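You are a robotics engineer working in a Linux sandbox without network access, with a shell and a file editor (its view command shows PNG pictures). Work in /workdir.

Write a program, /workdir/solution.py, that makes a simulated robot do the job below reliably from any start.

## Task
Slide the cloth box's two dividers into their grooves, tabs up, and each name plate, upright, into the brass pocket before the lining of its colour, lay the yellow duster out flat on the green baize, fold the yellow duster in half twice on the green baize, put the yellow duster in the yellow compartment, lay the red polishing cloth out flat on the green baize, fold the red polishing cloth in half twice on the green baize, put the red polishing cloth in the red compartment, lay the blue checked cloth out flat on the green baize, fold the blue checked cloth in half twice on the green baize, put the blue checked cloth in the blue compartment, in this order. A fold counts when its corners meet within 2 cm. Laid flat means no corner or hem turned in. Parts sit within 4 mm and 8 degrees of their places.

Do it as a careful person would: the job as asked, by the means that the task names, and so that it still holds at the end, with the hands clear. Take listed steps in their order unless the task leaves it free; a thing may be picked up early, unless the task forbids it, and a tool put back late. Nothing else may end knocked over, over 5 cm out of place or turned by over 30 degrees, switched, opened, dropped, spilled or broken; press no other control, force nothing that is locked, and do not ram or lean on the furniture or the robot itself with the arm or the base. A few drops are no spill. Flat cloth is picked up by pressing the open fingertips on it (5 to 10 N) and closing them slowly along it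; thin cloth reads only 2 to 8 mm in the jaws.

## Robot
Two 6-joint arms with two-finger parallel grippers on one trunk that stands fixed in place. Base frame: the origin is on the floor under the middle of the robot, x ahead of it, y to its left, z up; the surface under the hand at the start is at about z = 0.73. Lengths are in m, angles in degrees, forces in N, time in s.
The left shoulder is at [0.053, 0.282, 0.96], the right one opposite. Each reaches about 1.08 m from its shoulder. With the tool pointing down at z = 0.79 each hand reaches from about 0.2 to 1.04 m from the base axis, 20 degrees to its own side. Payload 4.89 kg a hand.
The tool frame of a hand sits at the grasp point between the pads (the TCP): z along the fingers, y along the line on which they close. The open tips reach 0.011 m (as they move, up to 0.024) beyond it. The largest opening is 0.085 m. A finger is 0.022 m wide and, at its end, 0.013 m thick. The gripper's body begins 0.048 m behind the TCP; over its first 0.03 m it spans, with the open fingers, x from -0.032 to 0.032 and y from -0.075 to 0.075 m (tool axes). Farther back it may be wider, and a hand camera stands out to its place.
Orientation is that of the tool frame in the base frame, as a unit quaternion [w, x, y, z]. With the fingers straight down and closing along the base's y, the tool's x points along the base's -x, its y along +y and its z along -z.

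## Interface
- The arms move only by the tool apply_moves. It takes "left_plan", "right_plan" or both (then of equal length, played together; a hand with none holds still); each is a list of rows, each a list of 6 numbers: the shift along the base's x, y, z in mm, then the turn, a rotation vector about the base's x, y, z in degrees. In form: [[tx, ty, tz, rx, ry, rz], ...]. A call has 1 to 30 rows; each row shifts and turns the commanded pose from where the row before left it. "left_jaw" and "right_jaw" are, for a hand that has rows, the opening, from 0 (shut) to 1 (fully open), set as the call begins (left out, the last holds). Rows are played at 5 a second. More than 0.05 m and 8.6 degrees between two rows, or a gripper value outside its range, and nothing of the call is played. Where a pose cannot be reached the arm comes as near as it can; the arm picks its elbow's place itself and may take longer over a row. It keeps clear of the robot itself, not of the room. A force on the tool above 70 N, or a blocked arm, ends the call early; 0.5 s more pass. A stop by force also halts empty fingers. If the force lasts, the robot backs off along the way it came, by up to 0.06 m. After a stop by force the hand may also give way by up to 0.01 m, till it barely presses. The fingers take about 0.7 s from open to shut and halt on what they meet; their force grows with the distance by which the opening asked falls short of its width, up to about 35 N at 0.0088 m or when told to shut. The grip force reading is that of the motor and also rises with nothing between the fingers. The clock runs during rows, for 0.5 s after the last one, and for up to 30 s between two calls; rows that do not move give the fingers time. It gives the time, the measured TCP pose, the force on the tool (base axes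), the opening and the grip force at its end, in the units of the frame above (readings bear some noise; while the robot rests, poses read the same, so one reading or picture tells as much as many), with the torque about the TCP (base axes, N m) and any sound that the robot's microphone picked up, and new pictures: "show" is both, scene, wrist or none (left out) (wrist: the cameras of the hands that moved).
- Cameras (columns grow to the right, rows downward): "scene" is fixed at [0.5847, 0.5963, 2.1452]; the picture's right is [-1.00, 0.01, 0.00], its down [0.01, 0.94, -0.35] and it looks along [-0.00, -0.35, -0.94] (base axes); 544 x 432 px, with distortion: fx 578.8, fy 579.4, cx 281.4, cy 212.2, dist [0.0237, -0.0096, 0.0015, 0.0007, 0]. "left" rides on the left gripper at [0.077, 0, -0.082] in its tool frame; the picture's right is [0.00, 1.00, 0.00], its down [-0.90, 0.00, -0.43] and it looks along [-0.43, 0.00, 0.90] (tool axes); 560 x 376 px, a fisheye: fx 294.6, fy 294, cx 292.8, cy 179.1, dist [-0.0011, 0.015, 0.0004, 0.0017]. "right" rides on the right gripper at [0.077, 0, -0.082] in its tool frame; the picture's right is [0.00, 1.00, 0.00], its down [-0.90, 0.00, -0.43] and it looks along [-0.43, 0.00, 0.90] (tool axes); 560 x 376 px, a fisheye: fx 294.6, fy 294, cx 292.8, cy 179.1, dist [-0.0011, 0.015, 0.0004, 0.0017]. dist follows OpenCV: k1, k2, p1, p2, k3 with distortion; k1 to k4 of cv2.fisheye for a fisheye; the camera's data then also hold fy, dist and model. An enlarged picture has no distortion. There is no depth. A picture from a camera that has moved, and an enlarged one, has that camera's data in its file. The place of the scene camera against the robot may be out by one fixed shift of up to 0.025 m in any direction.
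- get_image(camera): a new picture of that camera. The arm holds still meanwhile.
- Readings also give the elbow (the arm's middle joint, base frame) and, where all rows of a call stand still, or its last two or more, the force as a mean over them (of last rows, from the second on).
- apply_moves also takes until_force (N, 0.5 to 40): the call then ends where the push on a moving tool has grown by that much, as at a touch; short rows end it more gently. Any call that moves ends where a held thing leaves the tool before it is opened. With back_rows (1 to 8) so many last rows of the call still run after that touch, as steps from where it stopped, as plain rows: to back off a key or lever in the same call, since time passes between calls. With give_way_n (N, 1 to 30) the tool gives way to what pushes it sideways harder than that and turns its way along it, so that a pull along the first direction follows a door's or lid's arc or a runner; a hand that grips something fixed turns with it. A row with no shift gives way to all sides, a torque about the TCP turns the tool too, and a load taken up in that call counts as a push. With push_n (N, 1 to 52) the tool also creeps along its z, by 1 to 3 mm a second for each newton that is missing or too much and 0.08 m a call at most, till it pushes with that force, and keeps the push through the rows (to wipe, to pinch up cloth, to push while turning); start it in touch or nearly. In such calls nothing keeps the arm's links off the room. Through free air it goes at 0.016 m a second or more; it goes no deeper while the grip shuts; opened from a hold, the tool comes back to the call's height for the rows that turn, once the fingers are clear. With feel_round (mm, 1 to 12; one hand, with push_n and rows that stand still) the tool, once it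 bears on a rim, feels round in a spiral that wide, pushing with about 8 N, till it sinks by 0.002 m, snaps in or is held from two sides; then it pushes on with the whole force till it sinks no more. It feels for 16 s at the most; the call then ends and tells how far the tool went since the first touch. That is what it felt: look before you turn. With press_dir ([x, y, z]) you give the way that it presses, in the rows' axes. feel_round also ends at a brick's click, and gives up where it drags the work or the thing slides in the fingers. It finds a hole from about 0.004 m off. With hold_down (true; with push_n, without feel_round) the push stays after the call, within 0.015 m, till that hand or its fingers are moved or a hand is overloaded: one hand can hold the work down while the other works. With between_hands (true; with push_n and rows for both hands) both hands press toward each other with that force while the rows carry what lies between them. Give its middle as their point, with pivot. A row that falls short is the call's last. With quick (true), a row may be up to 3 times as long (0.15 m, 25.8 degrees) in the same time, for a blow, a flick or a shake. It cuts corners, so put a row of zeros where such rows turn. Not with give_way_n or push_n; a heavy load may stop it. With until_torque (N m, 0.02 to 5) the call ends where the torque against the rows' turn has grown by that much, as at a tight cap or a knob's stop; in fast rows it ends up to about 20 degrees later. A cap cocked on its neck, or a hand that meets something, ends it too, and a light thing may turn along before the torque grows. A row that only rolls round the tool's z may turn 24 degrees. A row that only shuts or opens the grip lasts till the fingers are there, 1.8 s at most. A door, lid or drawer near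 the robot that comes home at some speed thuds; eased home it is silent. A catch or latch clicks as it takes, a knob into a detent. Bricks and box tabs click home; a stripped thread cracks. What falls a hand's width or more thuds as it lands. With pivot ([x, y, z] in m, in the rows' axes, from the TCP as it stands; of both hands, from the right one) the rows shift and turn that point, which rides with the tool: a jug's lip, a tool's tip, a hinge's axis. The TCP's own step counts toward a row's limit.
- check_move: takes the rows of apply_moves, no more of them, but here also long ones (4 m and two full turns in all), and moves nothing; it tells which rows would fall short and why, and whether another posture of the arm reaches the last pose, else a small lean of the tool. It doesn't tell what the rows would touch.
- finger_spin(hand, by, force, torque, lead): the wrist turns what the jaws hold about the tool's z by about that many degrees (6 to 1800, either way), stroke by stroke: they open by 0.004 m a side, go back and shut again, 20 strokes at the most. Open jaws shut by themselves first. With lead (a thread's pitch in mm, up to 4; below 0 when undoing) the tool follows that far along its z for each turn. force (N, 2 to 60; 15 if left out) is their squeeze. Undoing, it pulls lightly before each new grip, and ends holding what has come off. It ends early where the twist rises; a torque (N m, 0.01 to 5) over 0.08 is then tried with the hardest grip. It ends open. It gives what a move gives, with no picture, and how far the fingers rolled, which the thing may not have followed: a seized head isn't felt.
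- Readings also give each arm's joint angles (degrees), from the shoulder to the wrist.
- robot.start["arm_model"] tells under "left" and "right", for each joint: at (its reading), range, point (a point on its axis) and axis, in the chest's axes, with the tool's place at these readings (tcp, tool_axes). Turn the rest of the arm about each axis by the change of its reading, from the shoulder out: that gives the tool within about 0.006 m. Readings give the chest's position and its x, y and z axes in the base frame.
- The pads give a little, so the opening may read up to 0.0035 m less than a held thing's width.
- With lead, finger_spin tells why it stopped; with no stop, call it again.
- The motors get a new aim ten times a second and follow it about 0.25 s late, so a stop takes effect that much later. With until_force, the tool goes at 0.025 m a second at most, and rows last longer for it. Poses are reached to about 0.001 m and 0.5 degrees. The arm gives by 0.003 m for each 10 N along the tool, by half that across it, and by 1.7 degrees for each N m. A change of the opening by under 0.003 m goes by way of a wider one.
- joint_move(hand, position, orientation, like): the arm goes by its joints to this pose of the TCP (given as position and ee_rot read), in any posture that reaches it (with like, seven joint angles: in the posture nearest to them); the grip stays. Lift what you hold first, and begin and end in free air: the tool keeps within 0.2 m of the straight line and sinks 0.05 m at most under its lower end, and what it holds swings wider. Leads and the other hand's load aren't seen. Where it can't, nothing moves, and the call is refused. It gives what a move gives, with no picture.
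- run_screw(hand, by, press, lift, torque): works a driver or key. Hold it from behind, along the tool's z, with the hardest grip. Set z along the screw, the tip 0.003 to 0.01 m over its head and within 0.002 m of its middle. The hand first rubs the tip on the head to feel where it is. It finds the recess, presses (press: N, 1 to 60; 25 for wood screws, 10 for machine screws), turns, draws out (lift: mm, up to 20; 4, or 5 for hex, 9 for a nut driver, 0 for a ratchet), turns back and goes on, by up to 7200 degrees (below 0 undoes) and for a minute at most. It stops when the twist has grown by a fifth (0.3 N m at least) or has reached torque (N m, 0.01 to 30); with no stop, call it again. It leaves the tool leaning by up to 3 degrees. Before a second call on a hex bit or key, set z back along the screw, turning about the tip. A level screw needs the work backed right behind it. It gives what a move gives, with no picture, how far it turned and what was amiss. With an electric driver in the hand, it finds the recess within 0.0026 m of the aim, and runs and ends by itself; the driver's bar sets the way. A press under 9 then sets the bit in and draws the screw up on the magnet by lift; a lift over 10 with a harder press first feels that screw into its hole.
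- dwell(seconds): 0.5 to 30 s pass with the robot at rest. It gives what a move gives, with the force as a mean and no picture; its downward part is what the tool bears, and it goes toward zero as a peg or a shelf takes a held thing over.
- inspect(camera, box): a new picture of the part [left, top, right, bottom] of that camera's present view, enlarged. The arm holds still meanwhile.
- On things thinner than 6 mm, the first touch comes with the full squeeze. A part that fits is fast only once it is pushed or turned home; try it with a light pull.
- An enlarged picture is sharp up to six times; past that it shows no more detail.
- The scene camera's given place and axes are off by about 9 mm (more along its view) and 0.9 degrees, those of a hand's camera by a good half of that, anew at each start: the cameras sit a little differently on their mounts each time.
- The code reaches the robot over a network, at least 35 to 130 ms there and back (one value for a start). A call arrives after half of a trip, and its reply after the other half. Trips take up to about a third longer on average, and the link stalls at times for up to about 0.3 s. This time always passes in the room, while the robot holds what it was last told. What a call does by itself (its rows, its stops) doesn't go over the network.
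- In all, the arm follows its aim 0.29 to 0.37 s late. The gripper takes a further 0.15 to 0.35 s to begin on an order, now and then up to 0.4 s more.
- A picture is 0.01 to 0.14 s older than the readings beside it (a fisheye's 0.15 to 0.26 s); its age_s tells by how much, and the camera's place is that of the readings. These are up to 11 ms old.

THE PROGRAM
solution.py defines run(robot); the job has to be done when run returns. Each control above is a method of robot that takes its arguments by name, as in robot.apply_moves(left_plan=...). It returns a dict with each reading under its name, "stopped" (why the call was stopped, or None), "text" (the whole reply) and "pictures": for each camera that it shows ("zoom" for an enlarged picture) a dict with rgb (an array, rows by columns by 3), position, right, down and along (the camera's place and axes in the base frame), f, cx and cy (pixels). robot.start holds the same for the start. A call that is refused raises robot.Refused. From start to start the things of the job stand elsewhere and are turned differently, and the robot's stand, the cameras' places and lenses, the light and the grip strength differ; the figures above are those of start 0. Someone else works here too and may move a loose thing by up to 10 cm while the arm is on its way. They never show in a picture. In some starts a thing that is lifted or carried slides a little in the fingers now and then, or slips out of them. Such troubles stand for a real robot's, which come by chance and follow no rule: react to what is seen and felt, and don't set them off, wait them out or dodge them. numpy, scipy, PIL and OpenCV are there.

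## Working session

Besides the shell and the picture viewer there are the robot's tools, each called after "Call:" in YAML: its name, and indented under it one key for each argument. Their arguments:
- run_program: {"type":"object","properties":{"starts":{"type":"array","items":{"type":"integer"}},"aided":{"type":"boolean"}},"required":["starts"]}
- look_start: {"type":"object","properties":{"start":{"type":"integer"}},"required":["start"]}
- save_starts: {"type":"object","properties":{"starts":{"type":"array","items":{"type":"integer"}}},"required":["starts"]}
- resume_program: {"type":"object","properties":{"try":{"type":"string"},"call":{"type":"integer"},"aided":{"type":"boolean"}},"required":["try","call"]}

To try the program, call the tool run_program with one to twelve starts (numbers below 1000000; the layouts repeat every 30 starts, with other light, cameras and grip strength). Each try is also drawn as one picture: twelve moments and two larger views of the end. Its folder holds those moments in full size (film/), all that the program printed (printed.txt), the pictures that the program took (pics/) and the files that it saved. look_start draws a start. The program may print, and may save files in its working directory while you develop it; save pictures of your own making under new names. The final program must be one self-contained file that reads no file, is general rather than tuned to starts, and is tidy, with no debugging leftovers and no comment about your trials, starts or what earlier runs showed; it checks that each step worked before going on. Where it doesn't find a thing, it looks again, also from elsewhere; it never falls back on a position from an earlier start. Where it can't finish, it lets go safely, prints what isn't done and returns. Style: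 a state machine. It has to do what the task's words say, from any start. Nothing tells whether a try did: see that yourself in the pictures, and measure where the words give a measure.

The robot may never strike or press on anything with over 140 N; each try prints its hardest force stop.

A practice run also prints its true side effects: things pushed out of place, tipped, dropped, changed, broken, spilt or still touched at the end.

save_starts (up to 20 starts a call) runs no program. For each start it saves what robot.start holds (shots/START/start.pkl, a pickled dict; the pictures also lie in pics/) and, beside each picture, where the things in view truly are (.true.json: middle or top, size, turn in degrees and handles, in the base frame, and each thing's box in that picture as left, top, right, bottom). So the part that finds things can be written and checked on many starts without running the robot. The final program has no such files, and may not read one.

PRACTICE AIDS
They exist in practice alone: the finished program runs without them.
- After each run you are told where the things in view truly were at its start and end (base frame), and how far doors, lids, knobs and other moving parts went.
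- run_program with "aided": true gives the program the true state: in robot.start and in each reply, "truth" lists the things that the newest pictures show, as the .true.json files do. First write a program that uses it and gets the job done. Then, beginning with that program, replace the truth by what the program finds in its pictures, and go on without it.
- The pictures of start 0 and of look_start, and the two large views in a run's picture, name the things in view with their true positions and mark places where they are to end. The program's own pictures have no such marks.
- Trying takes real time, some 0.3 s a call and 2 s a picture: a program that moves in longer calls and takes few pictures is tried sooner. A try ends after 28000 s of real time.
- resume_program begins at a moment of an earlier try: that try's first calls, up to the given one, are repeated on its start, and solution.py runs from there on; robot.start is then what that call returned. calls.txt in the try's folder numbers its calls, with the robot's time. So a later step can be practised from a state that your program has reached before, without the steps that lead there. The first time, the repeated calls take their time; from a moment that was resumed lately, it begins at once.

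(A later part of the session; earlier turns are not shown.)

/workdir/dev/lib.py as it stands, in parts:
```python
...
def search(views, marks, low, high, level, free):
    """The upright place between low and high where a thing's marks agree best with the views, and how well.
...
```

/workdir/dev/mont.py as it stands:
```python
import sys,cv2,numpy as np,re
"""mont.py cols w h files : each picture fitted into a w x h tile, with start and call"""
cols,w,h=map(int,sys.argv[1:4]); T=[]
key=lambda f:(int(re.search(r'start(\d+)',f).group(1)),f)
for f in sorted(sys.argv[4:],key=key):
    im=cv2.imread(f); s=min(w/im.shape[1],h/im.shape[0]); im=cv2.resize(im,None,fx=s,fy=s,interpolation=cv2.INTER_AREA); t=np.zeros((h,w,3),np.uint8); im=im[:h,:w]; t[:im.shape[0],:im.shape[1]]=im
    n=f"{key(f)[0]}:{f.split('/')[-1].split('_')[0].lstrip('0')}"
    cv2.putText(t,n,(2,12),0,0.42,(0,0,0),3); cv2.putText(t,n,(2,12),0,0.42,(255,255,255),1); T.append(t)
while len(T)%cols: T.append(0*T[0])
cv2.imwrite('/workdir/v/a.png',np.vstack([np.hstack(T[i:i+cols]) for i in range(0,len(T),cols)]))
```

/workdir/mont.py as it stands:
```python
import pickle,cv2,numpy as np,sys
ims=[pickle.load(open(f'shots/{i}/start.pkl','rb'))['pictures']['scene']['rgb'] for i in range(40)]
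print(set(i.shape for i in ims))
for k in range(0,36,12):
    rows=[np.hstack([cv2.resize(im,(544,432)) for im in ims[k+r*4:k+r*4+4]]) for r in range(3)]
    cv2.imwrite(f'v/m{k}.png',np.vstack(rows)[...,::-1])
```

View /workdir/v/a.png

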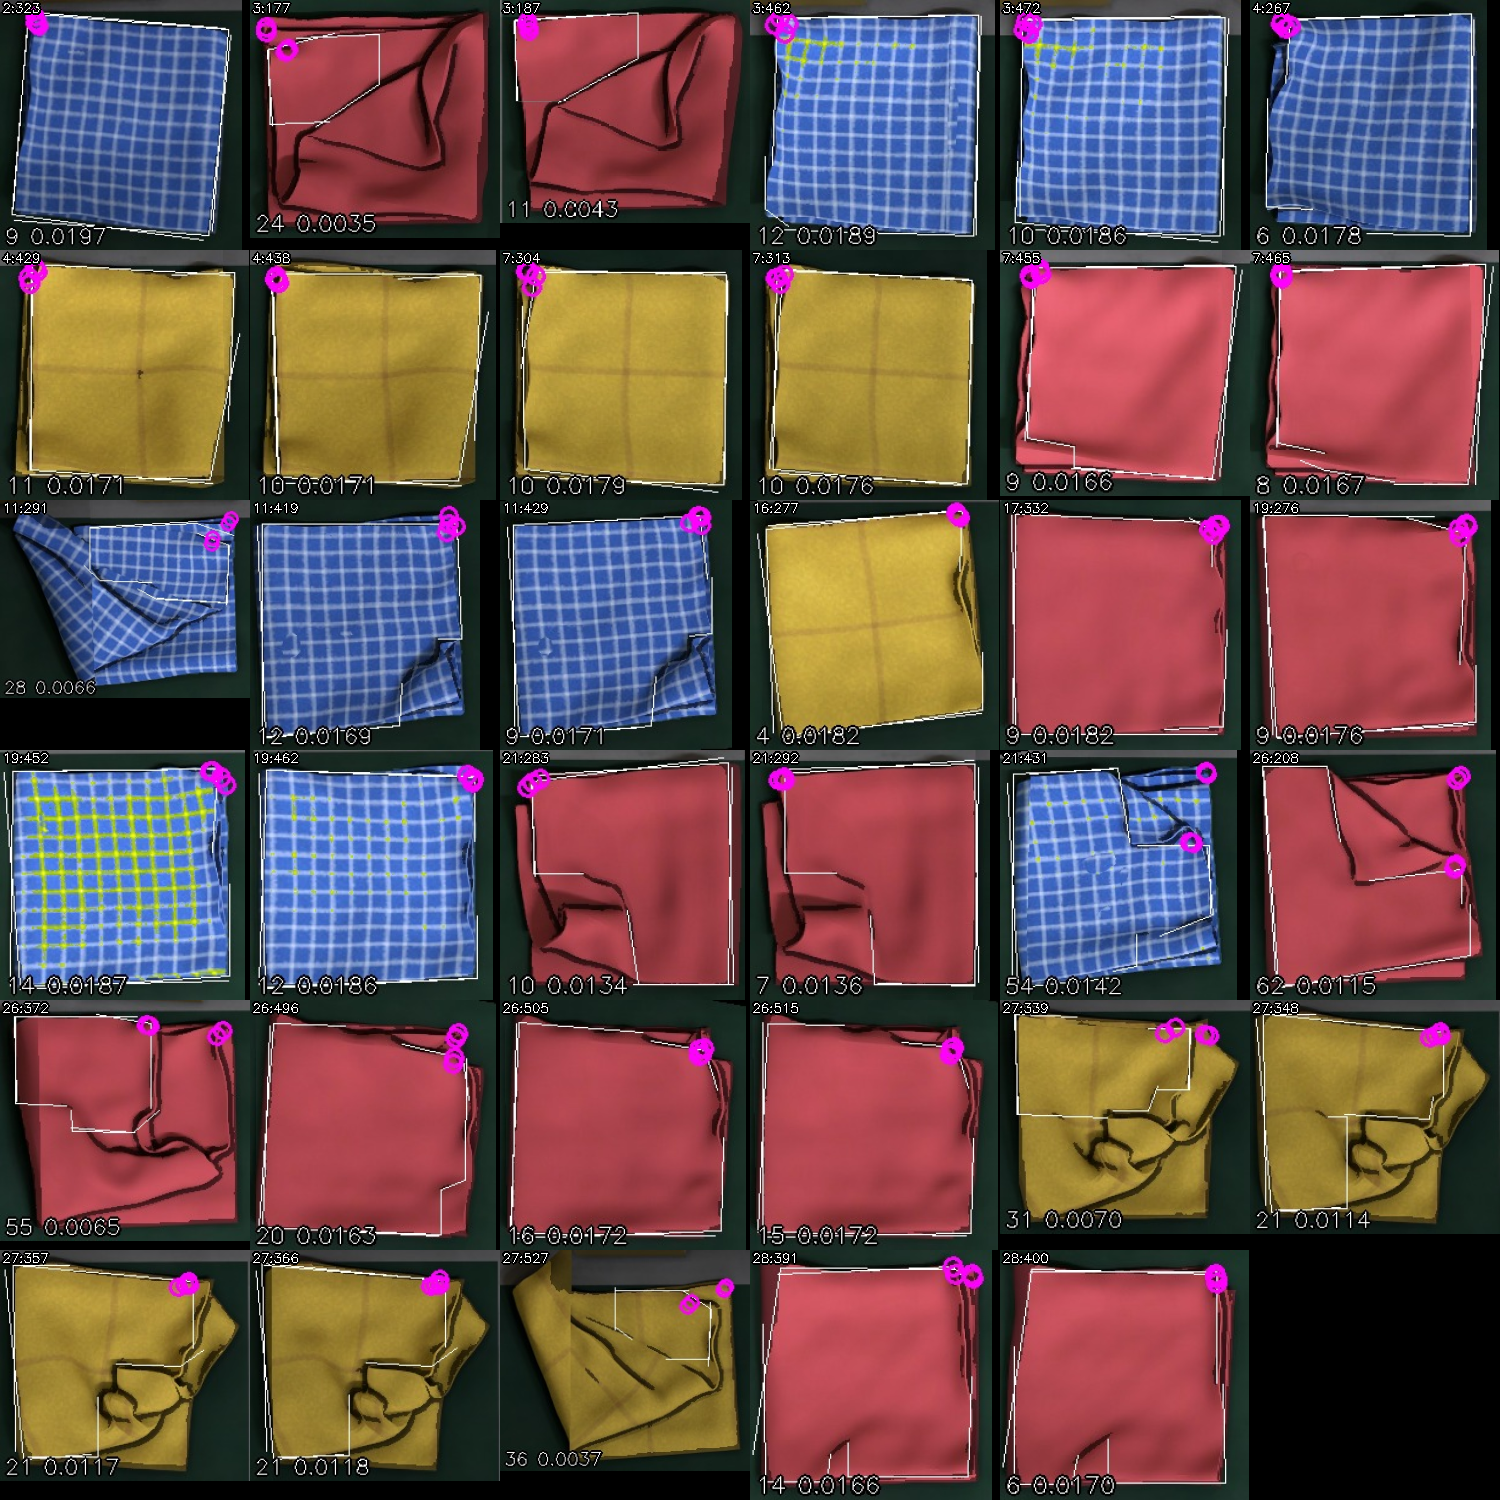

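```bash
cd /workdir; grep -l "left the tool" runs/*/log.txt | while read f; do echo "== $f"; grep -B3 -m2 "left the tool" $f | cut -c1-190; done | head -120; ls runs/*/dbg/*gauge.jpg | wc -l; python3 dev/mont.py 4 330 330 $(ls runs/027_start{7,16,17}/dbg/*gauge.jpg | head -8)
```

```text
== runs/015_start2/log.txt
[c28 t52 r99]   mv  L5 [0.66   0.1226 0.7554] F[0.1, 0.3, -0.1] w39.8 R5 [ 0.508  -0.0552  0.7544] F[-0.8, -0.5, 2.5] w39.9  
[c29 t53 r102]   mv  L2 [0.6602 0.1226 0.7538] F[-0.46, -0.13, 4.91] w39.9 R2 [ 0.5083 -0.0554  0.7541] F[-1.41, -0.69, 6.15] w40.3 {'push_n': 7} 
[c30 t55 r106]   mv  L2 [0.6598 0.122  0.7561] F[-1.66, -1.21, 7.81] w1.4 R2 [ 0.5096 -0.055   0.756 ] F[2.27, -1.18, 7.56] w1.1 {'push_n': 7} 
[c31 t58 r117]   mv  L12 [0.4553 0.0474 1.0397] F[0.6, 0.5, -0.3] w1.4 R12 [ 0.4543 -0.1652  1.045 ] F[1.1, -0.5, 0.0] w0.2  ['stopped in row 12 (right hand): the held thing left the tool; t
== runs/015_start4/log.txt
[c216 t338 r717]   mv  L4 [0.3926 0.1954 0.7537] F[-0.9, -0.4, 4.9] w40.2 R4 [0.625  0.2044 0.7546] F[-0.5, -0.2, 0.3] w40.6  
[c217 t340 r719]   mv  L2 [0.3926 0.1954 0.7536] F[-1.18, 0.51, 4.98] w40.5 R2 [0.6252 0.2046 0.7543] F[-0.35, 0.4, 4.05] w40.6 {'push_n': 7} 
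[c218 t341 r723]   mv  L2 [0.3945 0.1941 0.7569] F[2.96, -1.94, 10.05] w1.2 R2 [0.6261 0.2048 0.7558] F[0.06, -1.4, 7.88] w0.0 {'push_n': 7} 
[c219 t343 r726]   mv  L18 [0.3982 0.1965 0.7936] F[1.0, 2.2, -1.2] w2.4 R18 [0.6186 0.2039 0.7914] F[1.2, -0.1, -1.7] w0.0  ['stopped in row 4 (right hand): the held thing left the tool; th
== runs/017_start0/log.txt
[c8 t10 r15]   mv  L5 [0.6043 0.271  0.7556] F[-0.3, -0.3, 2.0] w43.9 {'until_force': 4} ["stopped in row 5 (left hand): the force on the tool changed by as much as was asked; the commanded 
[c9 t11 r18]   mv  L2 [0.6038 0.271  0.7554] F[0.89, -0.37, 3.72] w43.9 {'push_n': 7} 
[c10 t17 r35]   mv  L2 [0.6041 0.2709 0.7584] F[-1.19, -0.24, 6.85] w6.8 {'push_n': 7} 
[c11 t18 r39]   mv  L2 [0.604  0.2713 0.8058] F[-0.1, -0.2, -0.4] w0.1  ['stopped in row 2 (left hand): the held thing left the tool; the commanded pose is now the measured one']
== runs/017_start2/log.txt
[c327 t471 r1149]   mv  L4 [ 0.443  -0.0907  0.8457] F[-0.2, -0.1, 0.2] w32.6 R4 [ 0.4561 -0.1978  0.8426] F[-0.4, 0.4, -0.5] w33.1 {'quick': True} 
[c328 t472 r1151]   mv  L4 [ 0.4443 -0.0993  0.7569] F[0.3, 0.0, 4.2] w32.6 R4 [ 0.4531 -0.2019  0.7562] F[-1.2, 1.9, 4.0] w33.1  
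[c329 t474 r1154]   mv  L2 [ 0.4495 -0.098   0.7576] F[1.5, 0.2, 4.8] w22.4 R2 [ 0.4588 -0.2012  0.7569] F[-0.6, 0.0, 2.9] w21.9 {'push_n': 7} 
[c330 t476 r1158]   mv  L2 [ 0.455  -0.0976  0.7577] F[1.0, -0.5, 1.0] w9.6 R2 [ 0.464  -0.2006  0.7569] F[-1.0, 0.2, 1.7] w11.1 {'push_n': 7} ['stopped in row 2 (right hand): the held thing
== runs/017_start26/log.txt
[c104 t183 r512]   mv  L8 [ 0.6609 -0.1381  0.8404] F[0.4, -0.5, 0.1] w33.1 R8 [ 0.431  -0.1351  0.8436] F[1.3, 0.9, 0.4] w33.1 {'quick': True} 
[c105 t185 r514]   mv  L4 [ 0.6645 -0.1402  0.7553] F[-0.8, 0.2, 2.9] w33.1 R4 [ 0.4326 -0.1373  0.7547] F[-0.2, 0.0, 0.8] w33.1  
[c106 t186 r517]   mv  L2 [ 0.6645 -0.1406  0.755 ] F[-0.56, 0.72, 4.52] w33.1 R2 [ 0.4326 -0.1372  0.7544] F[-0.64, 0.76, 5.7] w33.1 {'push_n': 7} 
[c107 t188 r521]   mv  L2 [ 0.6644 -0.1459  0.7559] F[-0.2, 1.2, 1.6] w22.2 R2 [ 0.4325 -0.1429  0.7557] F[0.1, 0.3, 0.8] w20.4 {'push_n': 7} ['stopped in row 2 (left hand): the held thing l
--
[c206 t294 r813]   mv  L2 [ 0.4796 -0.2065  0.7557] F[-0.9, 0.9, 8.7] w22.5 R2 [ 0.5326 -0.4254  0.7561] F[-0.5, 1.8, 8.8] w20.1 {'push_n': 7} 
[c207 t296 r819]   mv  L2 [ 0.4848 -0.2059  0.7559] F[0.1, -0.3, 7.8] w10.9 R2 [ 0.537  -0.4244  0.7563] F[-1.9, -1.3, 8.0] w10.0 {'push_n': 7} 
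[c208 t297 r824]   mv  L2 [ 0.4888 -0.2051  0.7557] F[-2.2, -0.4, 6.0] w1.9 R2 [ 0.5422 -0.4231  0.7566] F[-2.8, 0.9, 7.6] w5.5 {'push_n': 7} 
[c209 t298 r827]   mv  L5 [ 0.4931 -0.2085  0.7772] F[1.2, 0.0, -0.5] w0.3 R5 [ 0.5418 -0.418   0.7769] F[-0.7, 0.0, 0.2] w2.9  ['stopped in row 3 (left hand): the held thing left the tool; 
== runs/017_start5/log.txt
[c133 t225 r548]   mv  L2 [0.4018 0.2253 0.7556] F[0.4, 0.2, 0.9] w2.1 R2 [ 0.3948 -0.0152  0.7556] F[-1.1, 1.4, 5.1] w1.3 {'push_n': 7} 
[c134 t227 r552]   mv  L5 [0.4019 0.2148 0.9519] F[0.4, 0.2, 0.1] w2.1 R5 [ 0.3968 -0.0057  0.9525] F[-0.3, 0.5, 0.0] w0.7  
[c135 t228 r555]   mv  L2 [0.4066 0.1989 1.0447] F[-1.0, -0.3, -0.2] w2.1 R2 [ 0.406  -0.0205  1.0438] F[0.3, -0.4, 0.3] w0.7  
[c136 t229 r559]   mv  L20 [0.4076 0.2201 1.044 ] F[0.0, -0.3, 0.2] w2.1 R20 [ 0.406  -0.0401  1.0441] F[-0.5, 0.2, -0.4] w0.1 {'until_force': 2} ['stopped in row 6 (right hand): the held th
== runs/017_start6/log.txt
[c30 t46 r48]   mv  L3 [0.5306 0.1625 0.7719] F[1.0, 0.4, -0.3] w44.3  
[c31 t47 r52]   mv  L5 [0.5316 0.1631 0.7559] F[-0.5, -0.4, 3.8] w44.3 {'until_force': 4} ["stopped in row 5 (left hand): the force on the tool changed by as much as was asked; the commanded
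[c32 t50 r60]   mv  L2 [0.5317 0.1635 0.7573] F[-1.36, 0.65, 7.3] w0.2 {'push_n': 7} 
[c33 t51 r62]   mv  L2 [0.5319 0.1635 0.7883] F[0.4, -0.4, 0.7] w0.2  ['stopped in row 2 (left hand): the held thing left the tool; the commanded pose is now the measured one']
--
[c154 t270 r594]   mv  L5 [0.4049 0.0477 1.0424] F[0.5, 0.2, -0.1] w2.3 R5 [ 0.4075 -0.1667  1.0459] F[0.4, 0.6, 0.7] w2.0  
[c155 t272 r598]   mv  L20 [0.4076 0.0678 1.043 ] F[0.3, -0.7, 0.3] w2.3 R20 [ 0.4073 -0.1868  1.0459] F[0.7, 0.7, -0.5] w2.0 {'until_force': 2} ["stopped in row 6 (left hand): the force on 
[c155 t272 r598] taut 0.2365711683782156 0.2487025256693413
[c156 t276 r607]   mv  L14 [0.6199 0.0656 0.7573] F[-1.6, 0.4, 1.9] w2.5 R14 [ 0.6189 -0.1856  0.757 ] F[-0.5, 0.3, 0.7] w0.0  ['stopped in row 14 (right hand): the held thing left the tool;
== runs/017_start7/log.txt
[c86 t139 r288]   mv  L5 [0.5557 0.1456 1.0446] F[-0.7, -0.1, 0.7] w2.8 R5 [ 0.555  -0.066   1.0476] F[0.8, 0.0, 0.0] w1.6  
[c87 t141 r294]   mv  L20 [0.5571 0.1681 1.0428] F[0.3, -1.7, -0.3] w2.8 R20 [ 0.5559 -0.0887  1.0473] F[0.6, 0.8, 0.5] w1.6 {'until_force': 2} ["stopped in row 7 (left hand): the force on t
[c87 t141 r294] taut 0.23213670035390047 0.2507680493659159
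[c88 t146 r310]   mv  L14 [0.7483 0.1676 0.7582] F[-0.2, 0.3, -0.2] w2.8 R14 [ 0.75   -0.0843  0.7565] F[0.4, -0.4, 0.6] w0.4  ['stopped in row 14 (right hand): the held thing left the tool;
== runs/017_start9/log.txt
[c54 t84 r151]   mv  L2 [ 0.5244 -0.033   0.7565] F[-0.7, 2.2, 8.5] w22.6 R2 [ 0.5328 -0.1315  0.7583] F[2.6, 0.5, 5.1] w22.8 {'push_n': 7} 
[c55 t86 r157]   mv  L2 [ 0.5302 -0.032   0.7569] F[-0.8, 1.2, 8.0] w10.5 R2 [ 0.5384 -0.1304  0.7585] F[0.9, -0.2, 8.2] w11.4 {'push_n': 7} 
[c56 t87 r166]   mv  L2 [ 0.5344 -0.0317  0.7568] F[-1.9, -0.1, 6.9] w2.7 R2 [ 0.5435 -0.1297  0.7581] F[-1.5, -1.6, 7.0] w2.9 {'push_n': 7} 
[c57 t89 r176]   mv  L5 [ 0.5354 -0.0275  0.884 ] F[2.4, 0.3, -1.6] w2.5 R5 [ 0.5476 -0.1319  0.8843] F[1.8, -0.2, -2.0] w1.0  ['stopped in row 5 (right hand): the held thing left the tool; 
--
[c163 t275 r593]   mv  L2 [0.4432 0.1288 0.7557] F[-2.2, 1.0, 8.7] w22.5 R2 [0.6759 0.0959 0.7563] F[-2.3, -1.0, 7.4] w20.7 {'push_n': 7} 
[c164 t276 r597]   mv  L2 [0.4428 0.1232 0.7558] F[-3.3, 1.3, 15.1] w11.1 R2 [0.6754 0.0912 0.7564] F[-1.4, 0.1, 7.8] w11.5 {'push_n': 7} 
[c165 t278 r602]   mv  L2 [0.4425 0.1185 0.7561] F[0.6, 2.5, 5.6] w1.5 R2 [0.6746 0.0862 0.7566] F[0.3, 3.5, 5.9] w3.2 {'push_n': 7} 
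[c166 t279 r606]   mv  L5 [0.4493 0.117  0.7758] F[0.8, -1.1, -1.6] w0.3 R5 [0.6724 0.0839 0.7734] F[2.5, -0.6, -2.5] w2.8  ['stopped in row 3 (left hand): the held thing left the tool; the 
== runs/018_start3/log.txt
[c8 t10 r14]   mv  L5 [0.4237 0.6175 0.756 ] F[-0.2, 0.2, 2.3] w44.3 {'until_force': 4} ["stopped in row 5 (left hand): the force on the tool changed by as much as was asked; the commanded p
[c9 t11 r17]   mv  L2 [0.4227 0.6175 0.7555] F[0.42, -0.23, 3.92] w44.3 {'push_n': 7} 
[c10 t17 r32]   mv  L2 [0.4226 0.6171 0.757 ] F[-0.45, -0.62, 6.36] w0.0 {'push_n': 7} 
[c11 t18 r34]   mv  L2 [0.4229 0.6187 0.7814] F[0.9, 0.6, -1.3] w0.0  ['stopped in row 2 (left hand): the held thing left the tool; the commanded pose is now the measured one']
== runs/018_start5/log.txt
[c19 t32 r80]   mv  L4 [0.4818 0.1353 0.7544] F[-0.8, -1.0, 2.0] w44.1 R4 [0.5463 0.0035 0.7534] F[-0.4, 0.2, 3.1] w44.4  
[c20 t33 r83]   mv  L2 [0.4819 0.1352 0.754 ] F[-0.78, 0.13, 3.87] w44.1 R2 [0.5464 0.0036 0.7533] F[-1.03, -0.52, 6.43] w44.4 {'push_n': 7} 
[c21 t39 r101]   mv  L2 [0.4826 0.1357 0.7562] F[1.05, -0.14, 7.31] w5.7 R2 [0.5467 0.0037 0.7555] F[-1.02, -0.12, 7.27] w2.4 {'push_n': 7} 
[c22 t41 r107]   mv  L5 [0.4862 0.1279 0.81  ] F[1.2, -0.5, -0.6] w0.0 R5 [0.5461 0.0071 0.8086] F[1.8, -0.4, -0.9] w2.4  ['stopped in row 4 (left hand): the held thing left the tool; the co
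== runs/018_start7/log.txt
[c171 t274 r748]   mv  L7 [0.6245 0.0387 0.8422] F[0.0, 0.2, 0.2] w44.5 R7 [0.7242 0.0372 0.8477] F[0.3, -0.7, 0.1] w44.3 {'quick': True} 
[c172 t276 r751]   mv  L4 [0.619  0.0358 0.7547] F[1.1, 0.4, 6.7] w44.5 R4 [0.7241 0.0268 0.7556] F[-1.3, -0.7, 5.6] w44.3  
[c173 t282 r771]   mv  L2 [0.6188 0.0364 0.7574] F[1.18, 0.99, 6.77] w1.8 R2 [0.7251 0.0275 0.7576] F[-2.25, 0.96, 8.02] w7.5 {'push_n': 7} 
[c174 t283 r776]   mv  L3 [0.6184 0.0382 0.7822] F[0.3, -0.5, -0.2] w1.8 R3 [0.7241 0.0296 0.7839] F[0.4, -0.7, -0.9] w0.3  ['stopped in row 3 (right hand): the held thing left the tool; the
== runs/019_start2/log.txt
[c210 t327 r877]   mv  L2 [0.5807 0.0489 0.7542] F[-0.8, 0.09, 6.14] T[0.2, 0.06, 0.02] w50.4 {'push_n': 7} 
[c211 t327 r879]   look left
[c212 t329 r884]   mv  L2 [0.5805 0.0491 0.7554] F[-0.52, 1.31, 6.03] T[0.01, 0.03, 0.02] w0.2 {'push_n': 7} 
[c213 t330 r887]   mv  L2 [0.5805 0.049  0.7762] F[0.1, -0.5, -0.3] T[-0.02, 0.03, -0.02] w0.2  ['stopped in row 2 (left hand): the held thing left the tool; the commanded pose is now the me
== runs/019_start26/log.txt
[c69 t107 r276] PINCH hard blue (0, 0) tw [0.25, -0.27] [0.25, -0.27] F [np.float64(13.7), np.float64(13.6)] drag [array([ nan, 21.5]), array([nan, 20.])] left [array([124., 119.]), array([1
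[c70 t109 r280]   mv  L2 [ 0.5755 -0.1368  0.755 ] F[-0.14, -1.46, 7.06] T[0.0, 0.0, -0.01] w29.9 R2 [ 0.5719 -0.374   0.7546] F[0.18, 0.22, 9.43] T[-0.08, 0.04, 0.0] w30.9 {'push_n': 7} 
[c71 t112 r286]   mv  L2 [ 0.5756 -0.136   0.751 ] F[-0.59, 1.07, 6.37] T[0.07, 0.08, 0.04] w56.3 R2 [ 0.5712 -0.374   0.7513] F[-0.39, 0.39, 7.38] T[0.0, 0.07, 0.0] w55.2 {'push_n': 7} 
[c72 t113 r288]   mv  L2 [ 0.5764 -0.1371  0.7727] F[0.1, 0.0, -0.3] T[0.01, 0.04, 0.01] w55.7 R2 [ 0.5705 -0.3743  0.7739] F[0.2, -0.6, -0.5] T[-0.01, 0.05, 0.0] w56.2  ['stopped in row 2 (
== runs/020_start0/log.txt
[c8 t10 r26]   mv  L5 [0.611  0.2735 0.7556] F[-0.2, -0.2, 2.1] T[0.05, 0.05, -0.01] w44.2 {'until_force': 4} ["stopped in row 5 (left hand): the force on the tool changed by as much as was 
[c9 t11 r29]   mv  L2 [0.611  0.2735 0.7553] F[-0.69, -0.38, 4.3] T[0.14, 0.09, 0.01] w44.2 {'push_n': 7} 
[c10 t17 r49]   mv  L2 [0.611  0.274  0.7578] F[-1.03, 0.4, 6.81] T[0.05, 0.05, 0.0] w6.1 {'push_n': 7} 
[c11 t18 r53]   mv  L2 [0.6107 0.2739 0.7941] F[0.0, -0.7, 0.1] T[0.02, 0.01, 0.0] w0.1  ['stopped in row 2 (left hand): the held thing left the tool; the commanded pose is now the measured 
== runs/020_start1/log.txt
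[c199 t347 r954]   mv  L2 [0.6164 0.0194 0.754 ] F[-0.26, 0.03, 3.52] T[0.18, 0.02, -0.01] w44.9 R2 [ 0.6095 -0.2293  0.7539] F[-1.39, 0.02, 6.25] T[-0.26, 0.05, 0.01] w44.8 {'push_n': 7} 
[c200 t348 r956]   mv  L2 [0.6172 0.0157 0.7546] F[-1.5, 7.0, 9.9] T[0.42, 0.06, 0.0] w33.7 R2 [ 0.6104 -0.2259  0.7547] F[-1.6, -7.0, 9.8] T[-0.4, 0.11, 0.0] w34.0 {'push_n': 7} 
[c201 t350 r959]   mv  L2 [0.6162 0.0078 0.7554] F[-1.0, 0.6, 5.9] T[0.0, 0.05, 0.05] w21.6 R2 [ 0.6102 -0.2205  0.755 ] F[-0.2, -5.3, 7.2] T[-0.3, 0.08, 0.03] w22.7 {'push_n': 7} 
[c202 t351 r962]   mv  L2 [0.6163 0.003  0.7553] F[-0.3, 0.4, 1.5] T[-0.01, -0.02, 0.0] w8.7 R2 [ 0.6104 -0.2138  0.7553] F[-0.3, -0.8, 0.9] T[-0.02, 0.0, 0.0] w10.4 {'push_n': 7} ['stopped 
== runs/020_start19/log.txt
[c316 t483 r1219]   mv  L10 [ 0.6007 -0.0674  0.8337] F[0.7, 0.3, -0.3] T[0.01, 0.03, 0.02] w2.2 R10 [ 0.7251 -0.0771  0.8282] F[-0.9, 0.3, 0.0] T[-0.03, 0.03, -0.01] w2.0  
[c317 t483 r1220]   look left
[c318 t483 r1222]   look right
[c319 t489 r1237]   mv  L30 [ 0.6008 -0.1417  0.7968] F[-1.0, 0.0, -0.2] T[-0.02, 0.01, 0.01] w0.1 R30 [ 0.7271 -0.1492  0.7955] F[0.6, -0.1, -0.4] T[-0.05, 0.03, 0.0] w2.0  ['stopped in row
== runs/020_start2/log.txt
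[c117 t173 r562]   mv  L2 [0.5097 0.0727 0.7555] F[-0.72, 0.35, 5.61] T[0.18, 0.02, 0.01] w44.7 R2 [0.637  0.0525 0.7537] F[-2.39, -0.23, 7.23] T[0.24, 0.06, 0.03] w44.4 {'push_n': 7} 
[c118 t175 r567]   mv  L2 [0.5101 0.0686 0.7563] F[-2.5, 5.8, 7.9] T[0.35, 0.06, 0.02] w34.1 R2 [0.6373 0.0492 0.7546] F[-0.5, 4.7, 7.2] T[0.35, 0.0, 0.0] w34.4 {'push_n': 7} 
[c119 t176 r569]   mv  L2 [0.5098 0.0634 0.7568] F[-0.7, 5.0, 7.6] T[0.25, 0.06, -0.02] w23.0 R2 [0.6372 0.0436 0.7552] F[0.0, 5.7, 5.9] T[0.22, 0.07, -0.06] w21.4 {'push_n': 7} 
[c120 t178 r573]   mv  L2 [0.5093 0.057  0.7571] F[-0.6, 0.4, 1.2] T[0.01, -0.02, -0.02] w10.7 R2 [0.6377 0.0381 0.7558] F[-0.5, 0.2, 0.8] T[-0.03, -0.02, -0.01] w12.2 {'push_n': 7} ['stoppe
== runs/020_start26/log.txt
[c156 t254 r782]   mv  L2 [ 0.5151 -0.1487  0.7575] F[-0.7, 6.5, 7.6] T[0.29, 0.04, -0.01] w23.8 R2 [ 0.6271 -0.1432  0.7567] F[0.3, 5.6, 7.0] T[0.27, -0.01, 0.01] w23.4 {'push_n': 7} 
[c157 t256 r788]   mv  L2 [ 0.5143 -0.1556  0.7577] F[-1.8, 1.6, 7.6] T[0.11, 0.1, 0.0] w10.5 R2 [ 0.6276 -0.149   0.7568] F[0.2, 4.4, 9.0] T[0.12, -0.02, 0.02] w11.3 {'push_n': 7} 
[c158 t257 r796]   mv  L2 [ 0.5145 -0.1613  0.7574] F[0.4, 2.8, 5.9] T[0.06, -0.01, -0.03] w2.8 R2 [ 0.6277 -0.1553  0.7565] F[0.3, 2.3, 5.1] T[0.06, -0.08, 0.0] w3.5 {'push_n': 7} 
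[c159 t264 r817]   mv  L30 [ 0.5087 -0.2405  0.8252] F[-0.5, -0.1, 0.4] T[0.01, 0.03, 0.0] w0.4 R30 [ 0.6252 -0.236   0.8229] F[-0.2, 0.0, -0.4] T[-0.02, -0.02, 0.02] w3.4  ['stopped in row 
== runs/020_start3/log.txt
[c229 t381 r1118]   mv  L5 [0.4602 0.4582 0.7544] F[-0.3, 0.0, -1.0] T[0.02, 0.01, -0.01] w44.3 R5 [0.4679 0.2055 0.7562] F[-0.6, -0.3, 0.1] T[0.04, 0.02, -0.01] w43.8  
[c230 t382 r1119]   mv  L2 [0.4604 0.458  0.754 ] F[-0.14, 0.32, 5.43] T[0.18, 0.07, 0.02] w44.3 R2 [0.4677 0.2058 0.7541] F[-0.99, -0.05, 4.48] T[-0.24, 0.04, -0.02] w44.4 {'push_n': 7} 
[c231 t384 r1120]   mv  L2 [0.4611 0.4539 0.7547] F[-2.2, 4.5, 7.5] T[0.29, 0.12, -0.01] w34.0 R2 [0.4675 0.2088 0.7546] F[-2.3, -7.0, 8.5] T[-0.4, 0.04, -0.04] w33.7 {'push_n': 7} 
[c232 t385 r1123]   mv  L2 [0.4611 0.4484 0.7554] F[0.6, 0.9, -0.5] T[0.02, -0.02, -0.02] w22.6 R2 [0.4668 0.2154 0.7552] F[-0.7, -1.2, 0.6] T[-0.02, -0.03, -0.01] w22.2 {'push_n': 7} ['stop
== runs/020_start4/log.txt
[c141 t243 r774]   mv  L30 [0.4098 0.1434 0.9031] F[-0.2, -0.4, -0.2] T[-0.01, 0.02, 0.01] w2.5 R30 [0.4861 0.0381 0.8997] F[0.4, -0.2, -0.5] T[-0.03, 0.01, 0.05] w2.1  ["left hand out of re
[c142 t250 r801]   mv  L29 [0.4129 0.1486 0.902 ] F[0.9, -0.1, -0.7] T[0.02, -0.02, 0.01] w2.5 R29 [0.4521 0.0352 0.8994] F[-0.4, 0.2, -0.2] T[-0.01, 0.02, 0.04] w2.1  
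[c142 t250 r801] FAILED the left hand did not get where it was sent
[c143 t253 r813]   mv  L17 [0.4797 0.1869 0.8359] F[-1.6, 0.3, 0.3] T[0.06, -0.05, 0.07] w0.2 R17 [0.4937 0.0049 0.8369] F[-0.5, 0.7, -0.1] T[-0.05, -0.05, 0.02] w2.1  ['stopped in row 13 (l
113
```

View /workdir/v/a.png

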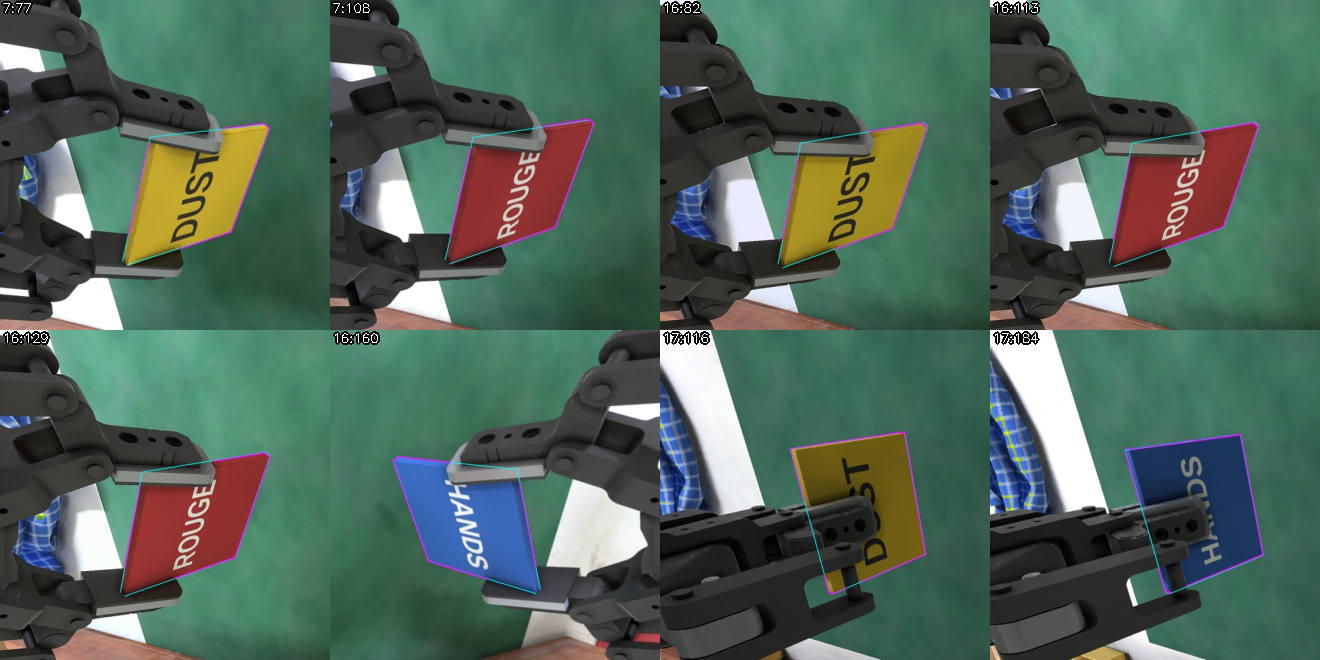

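```bash
cd /workdir; for f in $(grep -l "^.*grasp " runs/*/log.txt); do python3 - $f <<'E'
import sys,re
f=sys.argv[1]; L=open(f).read().split('\n'); last=None
for i,l in enumerate(L):
    if '] grasp ' in l: last=i; g=l
    if last is not None and ('left the tool' in l) and i-last<30:
        m=re.search(r'mv +([LR]\d+) (\[.*?\]).*?w(\S+)',l); r=re.search(r'stopped in row (\d+)',l)
        t0=[int(re.search(r' t(\d+)',x)[1]) for x in L[last:i] if re.search(r'mv +[LR]1 ',x)]
        print(f[5:-8],l.split(']')[0],m[1],m[2],'row',r[1],'since close',int(re.search(r' t(\d+)',l)[1])-(t0[0] if t0 else 0),'width',g.split()[6]); last=None
E
done; for f in runs/*/log.txt; do grep -h "] gauge" $f | awk -v f=$f '{print f, $0}' | cut -c6-135; done | python3 -c "
import sys,re,numpy as np
for l in sys.stdin:
    a=re.findall(r'\[([-\d\. e]+)\]',l)
    try:
        p=np.array(a[1].split(),float); r=np.array(a[2].split(),float)
        if np.linalg.norm(p)>0.004 or np.linalg.norm(r)>4: print(l[:32],p,r)
    except Exception as e: pass
"
```

```text
023_start9 [c135 t167 r345 R16 [0.6593 0.1054 0.9003] row 10 since close 13 width 0.004
025_start0 [c94 t146 r165 R3 [ 0.6249 -0.4011  0.8266] row 2 since close 2 width 0.004
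025_start3 [c117 t193 r232 L3 [ 0.4103 -0.1137  0.8317] row 3 since close 2 width 0.004
025_start9 [c110 t175 r208 L5 [0.4856 0.4988 0.9806] row 1 since close 23 width 0.004
025_start9 [c162 t257 r291 R16 [ 0.71   -0.1661  0.9014] row 14 since close 29 width 0.004
026_start0 [c70 t110 r115 R14 [ 0.7889 -0.0591  0.8983] row 14 since close 5 width 0.004
026_start12 [c127 t181 r184 R16 [ 0.5117 -0.033   0.9104] row 15 since close 19 width 0.004
026_start9 [c99 t146 r156 R19 [ 0.5474 -0.2784  0.8991] row 7 since close 3 width 0.004
023_start19/log.txt [c23 t31 r47 [76. 29.  3. 21.] [77. 68.  3. 22.]
023_start4/log.txt [c23 t35 r87] [15. 24.  2.  8.] [73. 64.  3. 22.]
024_start0/log.txt [c25 t35 r46] [79.  3. 33.  3. 16. 21.] [80.  3. 80.  3. 16. 22.]
024_start0/log.txt [c55 t79 r88] [79.  3. 16.  3. 16. 20.] [80.  3. 80.  3. 16. 21.]
024_start0/log.txt [c83 t120 r12 [60.  3. 39.  0. 36. 54.] [60.  3. 73.  3. 48. 54.]
024_start0/log.txt [c113 t164 r1 [60.  3. 38.  3. 49. 55.] [60.  3. 74.  3. 49. 55.]
024_start0/log.txt [c143 t212 r2 [60.  3. 39.  0. 39. 49.] [60.  3. 73.  3. 49. 55.]
024_start26/log.txt [c25 t36 r48 [79.  5.  3.  3. 16. 20.] [80. 80.  3.  3. 16. 21.]
024_start26/log.txt [c71 t97 r10 [62.  3. 41.  0. 56.  0.] [62.  3. 75.  3. 56. 50.]
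024_start26/log.txt [c86 t134 r1 [59.  3. 39.  0. 53.  0.] [59.  3. 72.  3. 53. 47.]
024_start26/log.txt [c116 t179 r [61.  3. 39.  0. 55. 35.] [61.  3. 74.  3. 55. 50.]
024_start26/log.txt [c145 t238 r [61.  3. 39.  0. 52. 33.] [61.  3. 74.  3. 54. 48.]
024_start3/log.txt [c25 t38 r49] [78.  3.  2.  3. 20. 16.] [79.  3. 80.  3. 21. 16.]
024_start3/log.txt [c54 t82 r89] [78.  3.  2.  3. 22. 16.] [80.  3. 80.  3. 23. 17.]
024_start3/log.txt [c84 t129 r13 [ 3. 60. 37.  0. 56. 37.] [ 3. 60. 73.  3. 56. 50.]
024_start3/log.txt [c106 t167 r1 [ 3.  0. 15.  0. 38. 35.] [ 3. 60. 74.  3. 55. 49.]
024_start3/log.txt [c124 t195 r1 [ 3.  3.  0.  0. 59. 42.] [ 3. 62. 78.  3. 62. 53.]
024_start3/log.txt [c139 t232 r2 [ 0.  0.  0.  1. 54. 40.] [ 3. 59. 74.  3. 60. 52.]
024_start4/log.txt [c25 t36 r43] [79. 40.  3.  0. 20.] [80. 79.  3. 13. 21.]
024_start4/log.txt [c54 t75 r80] [79. 39.  3.  0. 20.] [80. 80.  3. 14. 21.]
024_start7/log.txt [c25 t36 r42] [79. 39.  0.  3.  0. 20.] [80. 80.  3.  3. 16. 21.]
024_start7/log.txt [c54 t75 r79] [79. 41.  3.  0. 21.] [80. 79.  3. 14. 22.]
024_start7/log.txt [c83 t114 r11 [28.  3.  0. 19.  0. 17.] [42.  3.  3. 46. 49. 45.]
024_start7/log.txt [c101 t138 r1 [ 4.  3.  1. 22.  0.  0.] [42.  3.  3. 46. 46. 43.]
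024_start7/log.txt [c119 t164 r1 [16.  0. 15.  0.  1.  8.] [45.  3. 49.  4. 57. 55.]
024_start9/log.txt [c25 t35 r48] [78. 29.  3.  3. 16. 19.] [80. 80.  3.  3. 16. 21.]
024_start9/log.txt [c55 t86 r96] [78. 37.  0.  3. 16. 17.] [80. 80.  3.  3. 16. 21.]
024_start9/log.txt [c85 t128 r13 [61.  3. 39.  3. 57. 44.] [61.  3. 74.  3. 57. 51.]
024_start9/log.txt [c115 t176 r1 [60.  3. 38.  1. 55. 42.] [60.  3. 73.  3. 55. 50.]
024_start9/log.txt [c145 t224 r2 [60.  1. 39.  3. 46. 42.] [60.  3. 74.  3. 55. 49.]
025_start0/log.txt [c143 t218 r2 [-0.0018 -0.      0.004 ] [-0.0028  0.6943 -0.0014]
025_start16/log.txt [c117 t178 r [-0.007   0.     -0.0002] [-0.3188  0.2256 -0.0014]
025_start4/log.txt [c181 t290 r3 [ 0.0044  0.     -0.0001] [-0.0001 -0.0253  0.0001]
025_start7/log.txt [c59 t89 r121 [ 0.0029 -0.      0.0012] [ -0.     -16.0611   0.0964]
026_start7/log.txt [c47 t65 r82] [0.0052 0.     0.0014] [  0.0267 -16.0044   0.0366]
```

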